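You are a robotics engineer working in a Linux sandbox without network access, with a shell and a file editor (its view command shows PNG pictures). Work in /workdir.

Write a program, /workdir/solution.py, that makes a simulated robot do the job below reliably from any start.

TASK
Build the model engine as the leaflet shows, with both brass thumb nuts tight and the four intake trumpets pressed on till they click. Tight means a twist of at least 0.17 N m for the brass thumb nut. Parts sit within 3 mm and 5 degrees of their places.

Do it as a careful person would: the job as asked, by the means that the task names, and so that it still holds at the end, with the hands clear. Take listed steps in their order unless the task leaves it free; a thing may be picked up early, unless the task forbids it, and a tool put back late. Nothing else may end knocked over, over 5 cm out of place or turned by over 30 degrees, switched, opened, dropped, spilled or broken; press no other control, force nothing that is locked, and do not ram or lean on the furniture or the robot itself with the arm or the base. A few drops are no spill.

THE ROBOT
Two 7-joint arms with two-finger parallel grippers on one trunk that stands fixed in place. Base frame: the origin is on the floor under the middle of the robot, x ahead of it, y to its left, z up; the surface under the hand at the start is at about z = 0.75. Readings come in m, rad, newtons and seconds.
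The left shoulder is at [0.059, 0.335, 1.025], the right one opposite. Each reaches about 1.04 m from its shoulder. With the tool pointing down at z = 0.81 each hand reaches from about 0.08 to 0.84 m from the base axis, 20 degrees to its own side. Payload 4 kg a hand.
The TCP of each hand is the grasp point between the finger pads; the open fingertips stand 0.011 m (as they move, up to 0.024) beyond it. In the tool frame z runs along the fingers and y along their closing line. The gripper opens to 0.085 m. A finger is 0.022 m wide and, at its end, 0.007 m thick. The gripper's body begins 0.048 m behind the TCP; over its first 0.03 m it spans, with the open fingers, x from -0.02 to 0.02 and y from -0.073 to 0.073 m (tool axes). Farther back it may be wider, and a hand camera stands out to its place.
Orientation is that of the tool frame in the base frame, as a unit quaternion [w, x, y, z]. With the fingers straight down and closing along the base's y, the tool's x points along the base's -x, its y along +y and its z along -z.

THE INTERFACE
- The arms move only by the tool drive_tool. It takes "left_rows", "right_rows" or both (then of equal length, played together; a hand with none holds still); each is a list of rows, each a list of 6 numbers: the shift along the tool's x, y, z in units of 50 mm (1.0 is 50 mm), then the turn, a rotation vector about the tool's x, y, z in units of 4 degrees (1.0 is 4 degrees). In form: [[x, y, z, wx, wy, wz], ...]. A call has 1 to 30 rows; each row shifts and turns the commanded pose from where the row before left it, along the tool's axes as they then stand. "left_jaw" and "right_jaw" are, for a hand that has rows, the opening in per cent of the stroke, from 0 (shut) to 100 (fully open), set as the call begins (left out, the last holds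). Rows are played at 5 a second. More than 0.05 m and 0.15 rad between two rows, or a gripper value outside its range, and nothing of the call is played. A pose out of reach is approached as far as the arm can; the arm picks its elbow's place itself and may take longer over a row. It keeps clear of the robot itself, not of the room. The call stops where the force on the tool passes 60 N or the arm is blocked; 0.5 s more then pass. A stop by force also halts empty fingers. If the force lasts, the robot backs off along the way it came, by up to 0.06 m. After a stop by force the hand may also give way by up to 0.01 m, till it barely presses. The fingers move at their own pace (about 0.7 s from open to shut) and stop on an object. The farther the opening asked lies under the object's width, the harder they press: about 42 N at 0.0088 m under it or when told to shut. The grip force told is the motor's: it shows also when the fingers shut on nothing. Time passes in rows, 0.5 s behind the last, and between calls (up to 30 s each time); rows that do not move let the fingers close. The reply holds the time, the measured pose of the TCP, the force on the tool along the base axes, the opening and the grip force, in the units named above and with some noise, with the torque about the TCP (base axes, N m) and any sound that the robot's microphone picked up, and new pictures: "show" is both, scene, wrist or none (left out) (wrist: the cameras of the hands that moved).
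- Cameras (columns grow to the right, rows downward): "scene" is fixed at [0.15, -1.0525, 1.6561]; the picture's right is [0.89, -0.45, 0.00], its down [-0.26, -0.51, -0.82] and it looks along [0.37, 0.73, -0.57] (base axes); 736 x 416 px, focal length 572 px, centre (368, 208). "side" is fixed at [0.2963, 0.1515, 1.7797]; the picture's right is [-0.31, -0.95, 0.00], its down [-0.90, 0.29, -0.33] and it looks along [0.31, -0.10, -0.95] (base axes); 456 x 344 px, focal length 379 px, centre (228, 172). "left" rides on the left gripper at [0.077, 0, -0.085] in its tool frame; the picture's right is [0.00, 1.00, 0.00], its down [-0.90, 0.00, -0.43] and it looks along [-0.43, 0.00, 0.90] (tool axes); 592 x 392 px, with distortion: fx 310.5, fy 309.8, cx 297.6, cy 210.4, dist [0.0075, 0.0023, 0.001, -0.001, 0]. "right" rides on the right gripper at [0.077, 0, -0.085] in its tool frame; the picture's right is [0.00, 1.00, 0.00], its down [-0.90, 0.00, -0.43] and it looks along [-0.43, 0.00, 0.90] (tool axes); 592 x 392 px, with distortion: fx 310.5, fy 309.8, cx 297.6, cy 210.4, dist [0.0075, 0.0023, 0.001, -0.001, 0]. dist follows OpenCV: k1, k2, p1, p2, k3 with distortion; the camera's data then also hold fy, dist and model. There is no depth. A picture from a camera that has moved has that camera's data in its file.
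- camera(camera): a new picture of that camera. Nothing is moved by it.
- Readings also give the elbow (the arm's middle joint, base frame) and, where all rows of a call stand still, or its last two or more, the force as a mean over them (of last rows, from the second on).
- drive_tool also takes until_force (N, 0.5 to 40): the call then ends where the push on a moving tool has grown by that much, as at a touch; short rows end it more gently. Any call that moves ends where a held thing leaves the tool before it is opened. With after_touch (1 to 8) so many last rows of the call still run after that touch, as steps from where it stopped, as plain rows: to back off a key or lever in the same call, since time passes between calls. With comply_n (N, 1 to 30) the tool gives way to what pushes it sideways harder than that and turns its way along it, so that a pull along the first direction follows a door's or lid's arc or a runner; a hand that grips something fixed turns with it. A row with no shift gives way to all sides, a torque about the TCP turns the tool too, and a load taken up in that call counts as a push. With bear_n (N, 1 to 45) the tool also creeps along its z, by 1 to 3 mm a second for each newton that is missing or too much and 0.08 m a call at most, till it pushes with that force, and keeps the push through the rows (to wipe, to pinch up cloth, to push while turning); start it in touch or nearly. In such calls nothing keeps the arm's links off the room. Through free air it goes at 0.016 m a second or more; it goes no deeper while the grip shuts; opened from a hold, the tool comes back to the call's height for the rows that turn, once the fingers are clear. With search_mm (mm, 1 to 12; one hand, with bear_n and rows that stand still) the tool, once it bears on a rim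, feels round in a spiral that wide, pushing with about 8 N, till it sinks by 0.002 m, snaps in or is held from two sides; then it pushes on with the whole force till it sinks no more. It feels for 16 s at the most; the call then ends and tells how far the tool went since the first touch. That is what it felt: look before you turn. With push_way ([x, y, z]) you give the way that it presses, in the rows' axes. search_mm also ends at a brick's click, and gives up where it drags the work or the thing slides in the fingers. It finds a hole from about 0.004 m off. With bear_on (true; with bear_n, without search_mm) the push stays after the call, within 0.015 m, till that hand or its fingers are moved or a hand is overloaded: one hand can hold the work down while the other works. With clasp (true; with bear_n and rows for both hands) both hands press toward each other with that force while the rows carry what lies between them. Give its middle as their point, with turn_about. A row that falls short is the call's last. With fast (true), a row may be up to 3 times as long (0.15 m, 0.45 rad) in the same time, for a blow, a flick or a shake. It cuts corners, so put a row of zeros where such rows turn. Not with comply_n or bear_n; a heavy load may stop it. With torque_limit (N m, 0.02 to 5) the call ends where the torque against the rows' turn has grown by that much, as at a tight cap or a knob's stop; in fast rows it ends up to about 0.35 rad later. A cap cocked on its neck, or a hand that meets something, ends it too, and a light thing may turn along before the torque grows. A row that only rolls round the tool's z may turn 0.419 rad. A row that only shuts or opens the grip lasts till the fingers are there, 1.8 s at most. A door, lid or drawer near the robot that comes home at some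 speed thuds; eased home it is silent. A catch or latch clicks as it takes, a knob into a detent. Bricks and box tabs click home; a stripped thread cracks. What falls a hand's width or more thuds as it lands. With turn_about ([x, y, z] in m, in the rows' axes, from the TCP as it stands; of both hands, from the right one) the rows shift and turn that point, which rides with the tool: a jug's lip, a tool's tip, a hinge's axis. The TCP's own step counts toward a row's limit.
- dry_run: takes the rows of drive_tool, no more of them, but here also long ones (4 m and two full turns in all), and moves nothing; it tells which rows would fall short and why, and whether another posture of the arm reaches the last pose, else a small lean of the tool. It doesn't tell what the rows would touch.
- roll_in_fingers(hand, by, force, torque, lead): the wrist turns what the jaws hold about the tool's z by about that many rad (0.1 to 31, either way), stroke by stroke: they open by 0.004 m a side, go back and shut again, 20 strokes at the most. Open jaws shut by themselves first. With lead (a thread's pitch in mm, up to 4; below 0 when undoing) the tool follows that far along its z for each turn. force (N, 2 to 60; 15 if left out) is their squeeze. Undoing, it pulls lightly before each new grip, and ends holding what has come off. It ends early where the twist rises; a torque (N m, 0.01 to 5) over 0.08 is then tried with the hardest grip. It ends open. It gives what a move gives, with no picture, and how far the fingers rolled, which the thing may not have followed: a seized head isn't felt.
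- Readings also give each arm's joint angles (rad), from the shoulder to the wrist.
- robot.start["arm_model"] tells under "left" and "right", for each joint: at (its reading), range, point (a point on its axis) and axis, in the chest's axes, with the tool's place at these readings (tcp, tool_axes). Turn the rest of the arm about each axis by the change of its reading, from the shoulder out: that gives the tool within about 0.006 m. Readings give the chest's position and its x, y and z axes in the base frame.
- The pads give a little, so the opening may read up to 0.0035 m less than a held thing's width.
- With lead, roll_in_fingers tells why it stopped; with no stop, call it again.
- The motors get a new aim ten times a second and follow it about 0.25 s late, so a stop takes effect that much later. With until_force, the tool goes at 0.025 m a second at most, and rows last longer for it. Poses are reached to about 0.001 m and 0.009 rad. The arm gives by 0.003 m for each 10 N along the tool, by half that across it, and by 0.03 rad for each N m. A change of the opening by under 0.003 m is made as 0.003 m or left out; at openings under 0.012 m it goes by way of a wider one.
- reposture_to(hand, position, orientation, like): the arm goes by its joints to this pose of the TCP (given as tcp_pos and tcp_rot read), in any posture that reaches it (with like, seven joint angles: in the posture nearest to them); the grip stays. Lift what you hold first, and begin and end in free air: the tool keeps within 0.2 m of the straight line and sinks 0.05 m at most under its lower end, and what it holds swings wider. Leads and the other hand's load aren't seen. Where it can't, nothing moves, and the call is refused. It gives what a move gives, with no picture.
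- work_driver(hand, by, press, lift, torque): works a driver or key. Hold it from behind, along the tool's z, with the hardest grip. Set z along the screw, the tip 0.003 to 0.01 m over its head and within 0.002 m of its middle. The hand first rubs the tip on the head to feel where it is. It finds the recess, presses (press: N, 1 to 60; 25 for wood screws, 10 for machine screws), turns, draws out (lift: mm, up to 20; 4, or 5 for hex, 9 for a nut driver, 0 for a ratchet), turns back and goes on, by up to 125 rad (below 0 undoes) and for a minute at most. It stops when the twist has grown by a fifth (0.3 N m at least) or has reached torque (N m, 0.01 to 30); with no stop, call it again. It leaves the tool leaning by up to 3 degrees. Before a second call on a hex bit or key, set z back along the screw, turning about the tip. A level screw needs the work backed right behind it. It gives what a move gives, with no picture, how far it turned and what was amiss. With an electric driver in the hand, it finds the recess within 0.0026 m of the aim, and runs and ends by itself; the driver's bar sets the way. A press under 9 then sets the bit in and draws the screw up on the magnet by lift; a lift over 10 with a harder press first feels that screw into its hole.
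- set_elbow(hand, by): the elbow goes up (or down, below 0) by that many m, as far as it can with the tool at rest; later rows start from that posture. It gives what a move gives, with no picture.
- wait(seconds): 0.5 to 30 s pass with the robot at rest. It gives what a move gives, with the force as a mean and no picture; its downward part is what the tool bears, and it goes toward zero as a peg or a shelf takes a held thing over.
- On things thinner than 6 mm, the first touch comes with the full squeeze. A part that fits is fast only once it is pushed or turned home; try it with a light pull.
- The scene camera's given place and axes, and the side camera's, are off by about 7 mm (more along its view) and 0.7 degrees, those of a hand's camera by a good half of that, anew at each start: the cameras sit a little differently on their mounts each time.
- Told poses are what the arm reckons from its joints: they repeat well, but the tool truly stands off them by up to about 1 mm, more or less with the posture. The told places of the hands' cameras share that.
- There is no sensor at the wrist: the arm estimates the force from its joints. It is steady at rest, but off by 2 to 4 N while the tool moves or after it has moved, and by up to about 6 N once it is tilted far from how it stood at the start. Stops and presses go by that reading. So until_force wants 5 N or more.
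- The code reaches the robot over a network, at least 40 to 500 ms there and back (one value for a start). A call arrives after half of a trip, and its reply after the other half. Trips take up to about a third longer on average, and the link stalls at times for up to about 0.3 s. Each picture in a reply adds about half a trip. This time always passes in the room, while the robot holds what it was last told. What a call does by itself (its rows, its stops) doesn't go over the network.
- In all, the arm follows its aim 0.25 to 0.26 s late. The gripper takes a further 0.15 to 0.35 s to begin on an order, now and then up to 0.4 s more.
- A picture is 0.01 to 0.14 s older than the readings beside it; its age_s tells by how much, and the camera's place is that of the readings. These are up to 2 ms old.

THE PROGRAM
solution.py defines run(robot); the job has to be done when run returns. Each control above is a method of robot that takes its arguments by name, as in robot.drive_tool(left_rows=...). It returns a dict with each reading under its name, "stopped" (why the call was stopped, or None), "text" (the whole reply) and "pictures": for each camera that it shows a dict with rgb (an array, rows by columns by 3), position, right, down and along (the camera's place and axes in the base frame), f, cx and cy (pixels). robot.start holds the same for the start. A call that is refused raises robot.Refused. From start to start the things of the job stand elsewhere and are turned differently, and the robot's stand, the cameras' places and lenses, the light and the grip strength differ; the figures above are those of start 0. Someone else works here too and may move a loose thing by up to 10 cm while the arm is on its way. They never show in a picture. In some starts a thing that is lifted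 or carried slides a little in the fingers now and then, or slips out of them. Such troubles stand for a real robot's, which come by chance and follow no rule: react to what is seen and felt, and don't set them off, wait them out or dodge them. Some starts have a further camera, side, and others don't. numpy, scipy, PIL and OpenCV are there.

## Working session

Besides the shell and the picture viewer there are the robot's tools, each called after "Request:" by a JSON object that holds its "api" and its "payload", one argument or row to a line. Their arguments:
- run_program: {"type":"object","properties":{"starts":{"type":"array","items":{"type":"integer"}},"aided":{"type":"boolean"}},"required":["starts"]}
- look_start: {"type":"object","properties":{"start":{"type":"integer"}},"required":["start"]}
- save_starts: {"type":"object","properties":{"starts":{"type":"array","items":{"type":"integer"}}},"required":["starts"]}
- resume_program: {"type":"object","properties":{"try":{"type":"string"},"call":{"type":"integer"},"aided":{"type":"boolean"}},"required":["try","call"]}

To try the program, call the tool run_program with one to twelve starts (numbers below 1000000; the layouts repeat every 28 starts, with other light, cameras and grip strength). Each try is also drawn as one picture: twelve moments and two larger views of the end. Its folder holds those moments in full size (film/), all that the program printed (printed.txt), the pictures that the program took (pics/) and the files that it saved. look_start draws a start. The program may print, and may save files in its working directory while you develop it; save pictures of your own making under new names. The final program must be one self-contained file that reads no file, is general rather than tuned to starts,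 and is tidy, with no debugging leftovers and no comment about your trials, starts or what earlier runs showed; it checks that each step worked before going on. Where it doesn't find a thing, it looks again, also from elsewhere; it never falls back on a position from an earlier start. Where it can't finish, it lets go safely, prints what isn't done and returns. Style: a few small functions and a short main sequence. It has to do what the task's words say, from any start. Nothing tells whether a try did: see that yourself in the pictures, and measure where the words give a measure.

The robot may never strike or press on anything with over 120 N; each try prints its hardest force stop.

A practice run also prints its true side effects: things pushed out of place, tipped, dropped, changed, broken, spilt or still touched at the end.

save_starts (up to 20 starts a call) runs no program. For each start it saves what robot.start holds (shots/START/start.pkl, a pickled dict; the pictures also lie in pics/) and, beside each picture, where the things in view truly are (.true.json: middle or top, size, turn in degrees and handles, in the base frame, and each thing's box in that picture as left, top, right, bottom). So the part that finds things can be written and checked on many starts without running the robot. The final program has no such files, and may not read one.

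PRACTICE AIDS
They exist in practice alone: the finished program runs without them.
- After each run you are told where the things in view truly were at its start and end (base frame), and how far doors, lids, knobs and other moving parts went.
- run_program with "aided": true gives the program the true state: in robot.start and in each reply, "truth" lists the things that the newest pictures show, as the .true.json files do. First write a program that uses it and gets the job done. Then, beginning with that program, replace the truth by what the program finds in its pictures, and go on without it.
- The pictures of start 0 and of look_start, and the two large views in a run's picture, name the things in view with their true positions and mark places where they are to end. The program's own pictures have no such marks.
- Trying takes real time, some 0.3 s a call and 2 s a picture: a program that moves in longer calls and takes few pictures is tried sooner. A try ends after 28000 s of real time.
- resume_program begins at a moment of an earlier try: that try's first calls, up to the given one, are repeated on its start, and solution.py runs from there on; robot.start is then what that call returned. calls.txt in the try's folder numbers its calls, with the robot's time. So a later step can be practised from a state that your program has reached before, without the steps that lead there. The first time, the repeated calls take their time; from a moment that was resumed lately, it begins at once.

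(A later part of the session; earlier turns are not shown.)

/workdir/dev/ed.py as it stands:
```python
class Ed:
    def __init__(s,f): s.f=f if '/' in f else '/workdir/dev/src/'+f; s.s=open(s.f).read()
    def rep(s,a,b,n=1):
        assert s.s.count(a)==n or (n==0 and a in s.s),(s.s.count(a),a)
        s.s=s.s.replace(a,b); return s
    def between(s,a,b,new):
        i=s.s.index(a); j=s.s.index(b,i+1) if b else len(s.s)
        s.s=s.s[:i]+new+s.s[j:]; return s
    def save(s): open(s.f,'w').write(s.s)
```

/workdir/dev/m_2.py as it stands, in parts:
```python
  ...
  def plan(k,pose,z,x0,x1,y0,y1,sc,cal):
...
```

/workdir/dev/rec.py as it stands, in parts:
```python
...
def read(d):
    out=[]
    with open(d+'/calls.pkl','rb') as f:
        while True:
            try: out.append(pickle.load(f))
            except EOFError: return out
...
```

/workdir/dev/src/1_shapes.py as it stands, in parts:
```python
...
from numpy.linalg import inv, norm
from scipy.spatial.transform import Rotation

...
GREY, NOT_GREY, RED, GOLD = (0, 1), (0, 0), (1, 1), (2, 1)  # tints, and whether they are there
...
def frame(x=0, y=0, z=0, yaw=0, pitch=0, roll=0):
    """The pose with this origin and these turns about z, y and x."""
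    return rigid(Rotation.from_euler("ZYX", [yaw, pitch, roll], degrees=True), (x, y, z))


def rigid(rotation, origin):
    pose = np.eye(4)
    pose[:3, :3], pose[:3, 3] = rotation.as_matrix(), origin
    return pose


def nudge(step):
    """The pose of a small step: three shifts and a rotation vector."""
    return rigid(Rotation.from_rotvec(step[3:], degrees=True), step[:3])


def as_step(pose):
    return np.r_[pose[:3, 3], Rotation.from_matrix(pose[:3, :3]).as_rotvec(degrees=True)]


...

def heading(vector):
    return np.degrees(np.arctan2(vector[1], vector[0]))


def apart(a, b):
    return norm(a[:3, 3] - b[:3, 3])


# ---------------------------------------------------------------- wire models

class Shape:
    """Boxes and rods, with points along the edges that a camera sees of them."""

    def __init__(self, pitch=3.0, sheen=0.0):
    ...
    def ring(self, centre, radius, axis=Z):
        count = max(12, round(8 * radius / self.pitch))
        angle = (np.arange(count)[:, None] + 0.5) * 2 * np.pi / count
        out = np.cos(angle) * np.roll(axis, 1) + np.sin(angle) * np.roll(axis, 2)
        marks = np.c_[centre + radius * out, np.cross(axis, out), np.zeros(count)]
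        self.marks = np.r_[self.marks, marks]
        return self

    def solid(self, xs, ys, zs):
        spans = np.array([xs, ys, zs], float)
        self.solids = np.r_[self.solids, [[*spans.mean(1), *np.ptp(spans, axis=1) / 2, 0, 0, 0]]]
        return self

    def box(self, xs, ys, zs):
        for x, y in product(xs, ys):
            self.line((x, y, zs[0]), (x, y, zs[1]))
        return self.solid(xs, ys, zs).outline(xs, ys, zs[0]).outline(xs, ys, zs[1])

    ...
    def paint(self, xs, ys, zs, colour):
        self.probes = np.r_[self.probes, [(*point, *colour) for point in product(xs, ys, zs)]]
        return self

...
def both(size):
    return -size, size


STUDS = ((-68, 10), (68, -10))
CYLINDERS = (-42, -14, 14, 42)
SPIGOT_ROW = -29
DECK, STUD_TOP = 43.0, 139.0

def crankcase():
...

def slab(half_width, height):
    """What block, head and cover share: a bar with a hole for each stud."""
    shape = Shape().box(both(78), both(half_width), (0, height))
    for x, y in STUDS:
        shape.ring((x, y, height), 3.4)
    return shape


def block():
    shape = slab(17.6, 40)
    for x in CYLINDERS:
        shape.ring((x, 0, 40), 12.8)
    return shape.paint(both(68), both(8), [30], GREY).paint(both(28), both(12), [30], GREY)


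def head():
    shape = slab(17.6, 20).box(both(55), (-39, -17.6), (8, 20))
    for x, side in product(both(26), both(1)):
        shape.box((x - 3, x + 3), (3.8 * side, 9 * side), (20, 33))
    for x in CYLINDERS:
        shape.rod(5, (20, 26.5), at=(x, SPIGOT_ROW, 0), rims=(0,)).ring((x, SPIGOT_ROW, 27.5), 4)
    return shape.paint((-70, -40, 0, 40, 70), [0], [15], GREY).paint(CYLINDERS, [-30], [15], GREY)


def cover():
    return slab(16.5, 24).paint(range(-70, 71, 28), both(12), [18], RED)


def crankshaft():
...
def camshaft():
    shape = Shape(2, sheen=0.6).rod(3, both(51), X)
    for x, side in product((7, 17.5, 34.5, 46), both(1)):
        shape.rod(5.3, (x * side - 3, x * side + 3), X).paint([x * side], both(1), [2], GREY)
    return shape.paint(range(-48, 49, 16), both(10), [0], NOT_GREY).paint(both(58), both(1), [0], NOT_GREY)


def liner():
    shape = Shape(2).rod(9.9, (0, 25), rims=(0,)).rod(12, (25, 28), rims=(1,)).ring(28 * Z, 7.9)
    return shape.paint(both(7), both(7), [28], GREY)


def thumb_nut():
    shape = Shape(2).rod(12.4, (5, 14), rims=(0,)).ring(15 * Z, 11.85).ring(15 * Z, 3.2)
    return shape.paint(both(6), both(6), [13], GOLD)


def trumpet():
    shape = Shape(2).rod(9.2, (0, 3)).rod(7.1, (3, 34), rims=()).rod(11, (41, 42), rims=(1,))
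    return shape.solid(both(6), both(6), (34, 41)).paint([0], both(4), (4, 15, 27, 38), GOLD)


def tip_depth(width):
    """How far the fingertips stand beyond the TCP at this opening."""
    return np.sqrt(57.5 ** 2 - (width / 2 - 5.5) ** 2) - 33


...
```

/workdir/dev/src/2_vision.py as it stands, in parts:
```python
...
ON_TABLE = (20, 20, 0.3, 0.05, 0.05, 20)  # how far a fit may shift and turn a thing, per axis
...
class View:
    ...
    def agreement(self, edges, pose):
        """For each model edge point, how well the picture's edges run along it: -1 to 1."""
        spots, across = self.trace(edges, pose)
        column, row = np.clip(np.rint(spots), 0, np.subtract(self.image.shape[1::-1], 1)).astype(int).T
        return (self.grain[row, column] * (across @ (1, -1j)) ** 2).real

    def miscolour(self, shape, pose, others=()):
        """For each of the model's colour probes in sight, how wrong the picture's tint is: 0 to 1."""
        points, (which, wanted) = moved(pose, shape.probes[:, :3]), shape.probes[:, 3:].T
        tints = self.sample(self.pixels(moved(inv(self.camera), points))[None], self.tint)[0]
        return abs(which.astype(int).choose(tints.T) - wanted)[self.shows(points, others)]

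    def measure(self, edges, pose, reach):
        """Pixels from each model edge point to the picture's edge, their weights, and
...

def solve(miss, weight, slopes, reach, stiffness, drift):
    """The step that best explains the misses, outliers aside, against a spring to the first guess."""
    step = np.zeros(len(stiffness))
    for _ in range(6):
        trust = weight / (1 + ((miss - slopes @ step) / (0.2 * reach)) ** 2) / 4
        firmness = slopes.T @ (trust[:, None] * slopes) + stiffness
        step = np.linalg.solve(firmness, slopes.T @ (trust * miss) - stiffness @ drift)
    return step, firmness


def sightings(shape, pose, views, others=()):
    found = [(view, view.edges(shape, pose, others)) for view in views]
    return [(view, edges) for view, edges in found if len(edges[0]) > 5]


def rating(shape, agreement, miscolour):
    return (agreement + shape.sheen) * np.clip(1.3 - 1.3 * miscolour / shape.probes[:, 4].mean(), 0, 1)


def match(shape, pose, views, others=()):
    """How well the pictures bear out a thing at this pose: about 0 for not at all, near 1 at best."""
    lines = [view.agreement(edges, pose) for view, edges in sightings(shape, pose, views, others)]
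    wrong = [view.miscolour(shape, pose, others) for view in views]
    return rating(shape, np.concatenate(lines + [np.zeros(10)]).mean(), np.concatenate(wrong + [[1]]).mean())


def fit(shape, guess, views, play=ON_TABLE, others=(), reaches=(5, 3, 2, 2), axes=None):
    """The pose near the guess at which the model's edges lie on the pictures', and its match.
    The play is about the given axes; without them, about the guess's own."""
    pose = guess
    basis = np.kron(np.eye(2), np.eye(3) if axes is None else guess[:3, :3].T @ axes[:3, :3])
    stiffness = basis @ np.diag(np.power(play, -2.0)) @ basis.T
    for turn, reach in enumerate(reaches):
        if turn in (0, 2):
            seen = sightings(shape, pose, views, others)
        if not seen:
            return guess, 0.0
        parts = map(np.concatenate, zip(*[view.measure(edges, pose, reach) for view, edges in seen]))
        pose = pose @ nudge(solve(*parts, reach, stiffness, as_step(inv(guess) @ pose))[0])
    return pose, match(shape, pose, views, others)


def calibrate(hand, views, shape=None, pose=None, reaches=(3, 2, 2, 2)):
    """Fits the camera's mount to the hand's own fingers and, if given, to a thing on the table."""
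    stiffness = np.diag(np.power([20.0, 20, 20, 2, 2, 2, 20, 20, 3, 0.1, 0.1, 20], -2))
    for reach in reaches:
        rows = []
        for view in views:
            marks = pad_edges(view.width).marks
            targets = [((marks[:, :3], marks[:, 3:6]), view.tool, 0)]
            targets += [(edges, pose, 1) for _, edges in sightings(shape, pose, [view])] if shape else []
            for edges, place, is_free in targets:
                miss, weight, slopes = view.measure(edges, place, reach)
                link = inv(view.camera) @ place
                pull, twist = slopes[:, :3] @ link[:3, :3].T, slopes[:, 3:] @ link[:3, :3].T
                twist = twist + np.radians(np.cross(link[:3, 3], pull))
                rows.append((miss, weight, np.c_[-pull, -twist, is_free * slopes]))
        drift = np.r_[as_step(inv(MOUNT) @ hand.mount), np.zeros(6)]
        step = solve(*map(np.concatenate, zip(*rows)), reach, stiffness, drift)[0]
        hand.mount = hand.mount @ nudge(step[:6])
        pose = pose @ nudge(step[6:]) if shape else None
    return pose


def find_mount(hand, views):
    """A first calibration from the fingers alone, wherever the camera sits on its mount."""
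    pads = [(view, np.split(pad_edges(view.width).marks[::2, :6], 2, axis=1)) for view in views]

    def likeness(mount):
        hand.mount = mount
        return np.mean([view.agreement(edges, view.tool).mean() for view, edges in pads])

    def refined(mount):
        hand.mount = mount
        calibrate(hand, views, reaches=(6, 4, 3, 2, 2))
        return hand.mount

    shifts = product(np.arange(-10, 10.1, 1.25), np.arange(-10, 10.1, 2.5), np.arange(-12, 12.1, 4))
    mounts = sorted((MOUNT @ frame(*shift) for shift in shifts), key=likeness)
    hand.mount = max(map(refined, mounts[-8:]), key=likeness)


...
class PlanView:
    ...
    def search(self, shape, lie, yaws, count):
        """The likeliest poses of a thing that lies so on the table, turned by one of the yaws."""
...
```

```bash
cd /workdir/dev; cp -r src src_v1; cat > e1.py <<'EOF'
from ed import Ed
e=Ed('1_shapes.py')
e.rep('''def heading(vector):
    return np.degrees(np.arctan2(vector[1], vector[0]))
''','''def heading(vector):
    return np.degrees(np.arctan2(vector[..., 1], vector[..., 0]))
''')
e.rep('''def apart(a, b):
    return norm(a[:3, 3] - b[:3, 3])
''','''def apart(a, b):
    return norm(a[:3, 3] - b[:3, 3])


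def upright(pose):
    """The pose turned the shortest way so that its z points up."""
    lean = Rotation.align_vectors([Z], [pose[:3, 2]])[0]
    return rigid(lean * Rotation.from_matrix(pose[:3, :3]), pose[:3, 3])
''')
e.rep("DECK, STUD_TOP = 43.0, 139.0","DECK, BLOCK_TOP, HEAD_TOP, COVER_TOP, STUD_TOP = 43.7, 83.7, 103.7, 127.7, 139")
e.rep("    return slab(16.5, 24).paint(range(-70, 71, 28), both(12), [18], RED)\n",
"""    shape = Shape().box(both(78), both(17), (0, 20.5)).solid(both(75), both(14), (20, 24))
    return drilled(shape, 24).paint(range(-70, 71, 28), both(12), [18], RED)
""")
e.between("def slab(","def block(",'''def drilled(shape, top):
    """Block, head and cover each have a hole for either stud."""
    for x, y in STUDS:
        shape.ring((x, y, top), 3.4)
    return shape


''')
e.rep("    shape = slab(17.6, 40)\n","    shape = drilled(Shape().box(both(78), both(17.6), (0, 40)), 40)\n")
e.rep("slab(17.6, 20).box(both(55), (-39, -17.6), (8, 20))","drilled(Shape().box(both(78), both(17.6), (0, 20)), 20).box(both(55), (-39, -17.6), (8, 20))")
e.rep("from scipy.spatial.transform","from scipy.spatial import KDTree\nfrom scipy.spatial.transform")
e.save()

e=Ed('2_vision.py')
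e.between("def match(","def calibrate(",'''def likeness(shape, pose, views, others=()):
    """How well the pictures' edges bear out a thing at this pose: about 0 for not at all, 1 at best."""
    lines = [view.agreement(edges, pose) for view, edges in sightings(shape, pose, views, others)]
    return np.concatenate(lines + [np.zeros(10)]).mean()


def match(shape, pose, views, others=()):
    """The same by edges and colour together, for a thing on the table."""
    wrong = [view.miscolour(shape, pose, others) for view in views]
    return rating(shape, likeness(shape, pose, views, others), np.concatenate(wrong + [[1]]).mean())


def fit(shape, guess, views, play=ON_TABLE, others=(), axes=None, reaches=(9, 5, 3, 2, 2)):
    """The pose near the guess at which the model's edges lie on the pictures'.
    The play is about the given axes; without them, about the guess's own."""
    pose = guess
    basis = np.kron(np.eye(2), np.eye(3) if axes is None else guess[:3, :3].T @ axes[:3, :3])
    stiffness = basis @ np.diag(np.power(play, -2.0)) @ basis.T
    for turn, reach in enumerate(reaches):
        if turn in (0, 2):
            seen = sightings(shape, pose, views, others)
        if not seen:
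            break
        parts = map(np.concatenate, zip(*[view.measure(edges, pose, reach) for view, edges in seen]))
        pose = pose @ nudge(solve(*parts, reach, stiffness, as_step(inv(guess) @ pose))[0])
    return pose


def best_fit(shape, guesses, views, play, others=(), axes=None):
    """The likeness and pose of the best fit from these guesses; the first one gets a head start."""
    poses = [fit(shape, guess, views, play, others, axes) for guess in guesses]
    scores = np.array([likeness(shape, pose, views, others) for pose in poses])
    best = np.argmax(scores + 0.03 * (np.arange(len(poses)) == 0))
    return scores[best], poses[best]


''')
e.rep('''        step = np.linalg.solve(firmness, slopes.T @ (trust * miss) - stiffness @ drift)
    return step, firmness''','''        step = np.linalg.solve(firmness, slopes.T @ (trust * miss) - stiffness @ drift)
    return step''')
e.rep("as_step(inv(guess) @ pose))[0])","as_step(inv(guess) @ pose)))")
e.rep("reach, stiffness, drift)[0]","reach, stiffness, drift)")
e.rep("    def likeness(mount):","    def fitness(mount):").rep("key=likeness","key=fitness",2)
e.save()
EOF
python e1.py
cat > src/3_parts.py <<'EOF'


# ---------------------------------------------------------------- the parts

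DOWN = frame(pitch=180)  # fingers down, camera on the robot's side


@dataclass(eq=False)
class Grip:
    held: np.ndarray  # the part's pose in the tool's frame
    width: float
    final: bool       # whether the part can be fitted to the engine in this grip


@dataclass(eq=False)
class Lie:
    """A way in which a part may rest on the table."""
    pose: np.ndarray
    yaws: range
    play: tuple = ON_TABLE


@dataclass(eq=False)
class Kind:
    """A kind of part: its model, and how it may lie and be taken."""
    name: str
    shape: Shape
    lies: list                                 # the first is the handiest
    grips: list = field(default_factory=list)
    twins: list = field(default_factory=list)  # turns that leave it as it is
    rocks: list = field(default_factory=list)  # leans that the closing fingers may give it


@dataclass(eq=False)
class Part:
    kind: Kind
    lie: Lie
    pose: np.ndarray


@dataclass(eq=False)
class Step:
    """One part's way onto the engine, in the crankcase's frame."""
    kind: Kind
    seat: tuple
    level: float      # the height that the fingertips have to stay above
    entry: float      # the part's height just before it meets what guides it
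    aside: float = 0  # how far off to look from, if the part hides its seat


def turned(pose, step, play=ON_TABLE, ends=(0, 180)):
    return [Lie(pose, range(end, end + 180, step), play) for end in ends]


def grips(tips, floor, width, tilts, final, lie=np.eye(4)):
    """Grips from above on a part that lies so, tilted about the closing line by each of the tilts.
    The fingertips are at tips, or as much higher as keeps their corners above the floor."""
    found = []
    for tilt, yaw in product(tilts, (0, 180)):
        height = max(tips[2], floor + 11 * abs(np.sin(np.radians(tilt))))
        tool = frame(*tips[:2], height, pitch=tilt) @ frame(yaw=yaw) @ DOWN @ frame(z=-tip_depth(width))
        found.append(Grip(inv(tool) @ lie, width, abs(tilt) <= final))
    return found


def rocking(y, z):
    return [frame(y=y, z=z, roll=roll) @ frame(y=-y, z=-z) for roll in both(10)]


SLOPING = (20, 20, 8, 0.01, 8, 20)  # a shaft lies on the table, on a wooden rest or half on each
STANDING = [Lie(frame(), range(1), ON_TABLE[:5] + (0.01,))]
TOPPLED = frame(-21, 0, 9.2, pitch=87.5)
TILTS = (0, -10, 10, -20, 20, -30, 30)
FLIPS = [frame(), frame(yaw=180)]
ROLLS = [frame(roll=roll) for roll in TILTS]
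SPINS = [frame(yaw=yaw) for yaw in range(0, 360, 15)]

CRANKCASE = Kind("crankcase", crankcase(), turned(frame(), 3))
BLOCK = Kind("cylinder block", block(), turned(frame(), 3, ends=[0]),
             grips((0, 0, 12), 4, 35.6, TILTS, 20), FLIPS, rocking(0, 25))
HEAD = Kind("cylinder head", head(), turned(frame(), 3),
            grips((0, -10.7, 4), 2, 57, TILTS, 20), [frame()], rocking(-10.7, 14))
COVER = Kind("cam cover", cover(), turned(frame(), 3, ends=[0]),
             grips((0, 0, 10), 9, 35, TILTS, 20), FLIPS, rocking(0, 17))
CRANKSHAFT = Kind("crankshaft", crankshaft(),
                  turned(frame(z=13.5, pitch=-2.4), 3, SLOPING) + turned(frame(z=24), 3, SLOPING),
                  grips((14, 0, -5), -8, 23.5, TILTS, 10), ROLLS)
CAMSHAFT = Kind("camshaft", camshaft(),
                turned(frame(z=6.5), 4, SLOPING, [0]) + turned(frame(z=17), 4, SLOPING, [0]),
                grips((0, 0, -4), -4, 12, TILTS, 10), [flip @ roll for flip in FLIPS for roll in ROLLS])
LINER = Kind("cylinder liner", liner(), STANDING, grips((0, 0, 20), 2, 24, TILTS, 20), SPINS)
NUT = Kind("thumb nut", thumb_nut(), STANDING, grips((0, 0, 3), 2, 25, TILTS, 0), SPINS)
TRUMPET = Kind("intake trumpet", trumpet(), STANDING + turned(TOPPLED, 10),
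               grips((0, 0, 32), 2, 22, TILTS, 0)
               + grips((-7, 0, 2), 2, 14.2, (35, 45, 55), 0, TOPPLED)
               + grips((-3, 0, 2), 2, 14.2, TILTS, -1, TOPPLED), SPINS)
KINDS = (CRANKCASE, BLOCK, COVER, HEAD, CRANKSHAFT, CAMSHAFT, TRUMPET, LINER, NUT)

OVER_STUDS = STUD_TOP + 5
STEPS = [Step(CRANKSHAFT, (0, 0, 39), DECK, DECK + 20),
         Step(BLOCK, (0, 0, DECK), DECK, OVER_STUDS, 50),
         *[Step(LINER, (x, 0, BLOCK_TOP - 28), BLOCK_TOP, BLOCK_TOP + 6) for x in CYLINDERS],
         Step(HEAD, (0, 0, BLOCK_TOP), BLOCK_TOP, OVER_STUDS, 55),
         Step(CAMSHAFT, (0, 0, HEAD_TOP + 9.3), HEAD_TOP, HEAD_TOP + 22, 45),
         Step(COVER, (0, 0, HEAD_TOP), HEAD_TOP, OVER_STUDS, 50),
         *[Step(NUT, (x, y, COVER_TOP), COVER_TOP, OVER_STUDS) for x, y in STUDS],
         *[Step(TRUMPET, (x, SPIGOT_ROW, HEAD_TOP), HEAD_TOP, COVER_TOP + 4) for x in CYLINDERS]]


def candidates(kind, shape, plan, count):
    """(match, part) for the places where the views seem to show this kind of part, best first."""
    found = []
    for lie in kind.lies:
        for guess in plan.search(shape, lie.pose, lie.yaws, 2 * count + 1):
            pose = fit(shape, guess, plan.views, lie.play, plan.others, guess @ inv(lie.pose), (5, 3, 2, 2))
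            found.append((match(shape, pose, plan.views, plan.others), Part(kind, lie, pose)))
    return sorted(found, key=lambda entry: -entry[0])
EOF
grep -n "sound" -r /workdir/runs/*/printed.txt | head -5; python - <<'EOF'
import sys; sys.path.insert(0,'/workdir/dev')
from rec import *
for d in ('008_start0','009_start0','010_start0','011_start0'):
    C=read('/workdir/runs/'+d); ks=set()
    for c in C: ks|=set(c[3])
    print(d,ks)
    for c in C:
        if c[1]=='dry_run' and 'fall short' in c[3]['text']: print(c[3]['text'][:400]); break
    for c in C:
        if c[1]=='dry_run' and 'fall short' not in c[3]['text']: print(c[3]['text'][:400]); break
EOF
```

```text
008_start0 {'left_wrist_force', 'right_elbow', 'arm_model', 'stopped', 'right_wrist_force', 'right_mean force', "left joints allow a turn about the tool's z of", 'every row is in reach', 'pictures', 'left_mean force', 'right_gripper_width', 'left_elbow', 'left_tcp_pos', 'right_joint angles', 't', 'right_gripper_force', 'right_tcp_pos', 'left_ft_torque', 'right_ft_torque', "right joints allow a turn about the tool's z of", 'left_tcp_rot', 'right_tcp_rot', 'left_gripper_width', 'text', 'chest axes', 'left_joint angles', 'left_gripper_force', 'chest position'}
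every row is in reach
009_start0 {'left_wrist_force', 'right_elbow', 'arm_model', 'stopped in row 8 (right hand)', 'stopped in row 7 (right hand)', 'stopped', 'right_wrist_force', 'right_mean force', 'every row is in reach', 'pictures', 'left_mean force', 'right_gripper_width', 'left_elbow', 'left_tcp_pos', 'right_joint angles', 't', 'right_gripper_force', 'right_tcp_pos', 'left_ft_torque', 'right_ft_torque', "right joints allow a turn about the tool's z of", 'left_tcp_rot', 'right_tcp_rot', 'left_gripper_width', 'text', 'chest axes', 'left_joint angles', 'left_gripper_force', 'chest position'}
every row is in reach
010_start0 {'left_wrist_force', 'right_elbow', 'arm_model', 'stopped in row 8 (right hand)', 'stopped', 'right_wrist_force', 'right_mean force', "left joints allow a turn about the tool's z of", 'every row is in reach', 'pictures', 'left_mean force', 'stopped in row 12 (right hand)', 'right_gripper_width', 'left_elbow', 'left_tcp_pos', 'right hand would fall short', 'stopped in row 10 (right hand)', 'right_joint angles', 't', 'right_gripper_force', 'right_tcp_pos', 'left_ft_torque', 'right_ft_torque', "right joints allow a turn about the tool's z of", 'left_tcp_rot', 'right_tcp_rot', 'left_gripper_width', 'text', 'chest axes', 'left hand would fall short', 'left_joint angles', 'left_gripper_force', 'chest position'}
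left hand would fall short: row 7, 8 (row 7: the arm would meet the other arm; short by 0.026 m and 0.052 rad; no clear posture reaches the last pose from here; it does with the tool turned by [0.14, -0.209, 0.087] rad about the base axes)
every row is in reach
011_start0 {'left_wrist_force', 'right_elbow', 'arm_model', 'stopped', 'right_wrist_force', 'right_mean force', 'pictures', 'left_mean force', 'right_gripper_width', 'left_elbow', 'left_tcp_pos', 'stopped in row 10 (right hand)', 'right_joint angles', 't', 'right_gripper_force', 'right_tcp_pos', 'left_ft_torque', 'right_ft_torque', "right joints allow a turn about the tool's z of", 'strokes', 'left_tcp_rot', 'right_tcp_rot', 'left_gripper_width', 'text', 'chest axes', 'fingers rolled', 'left_joint angles', 'left_gripper_force', 'chest position'}
```

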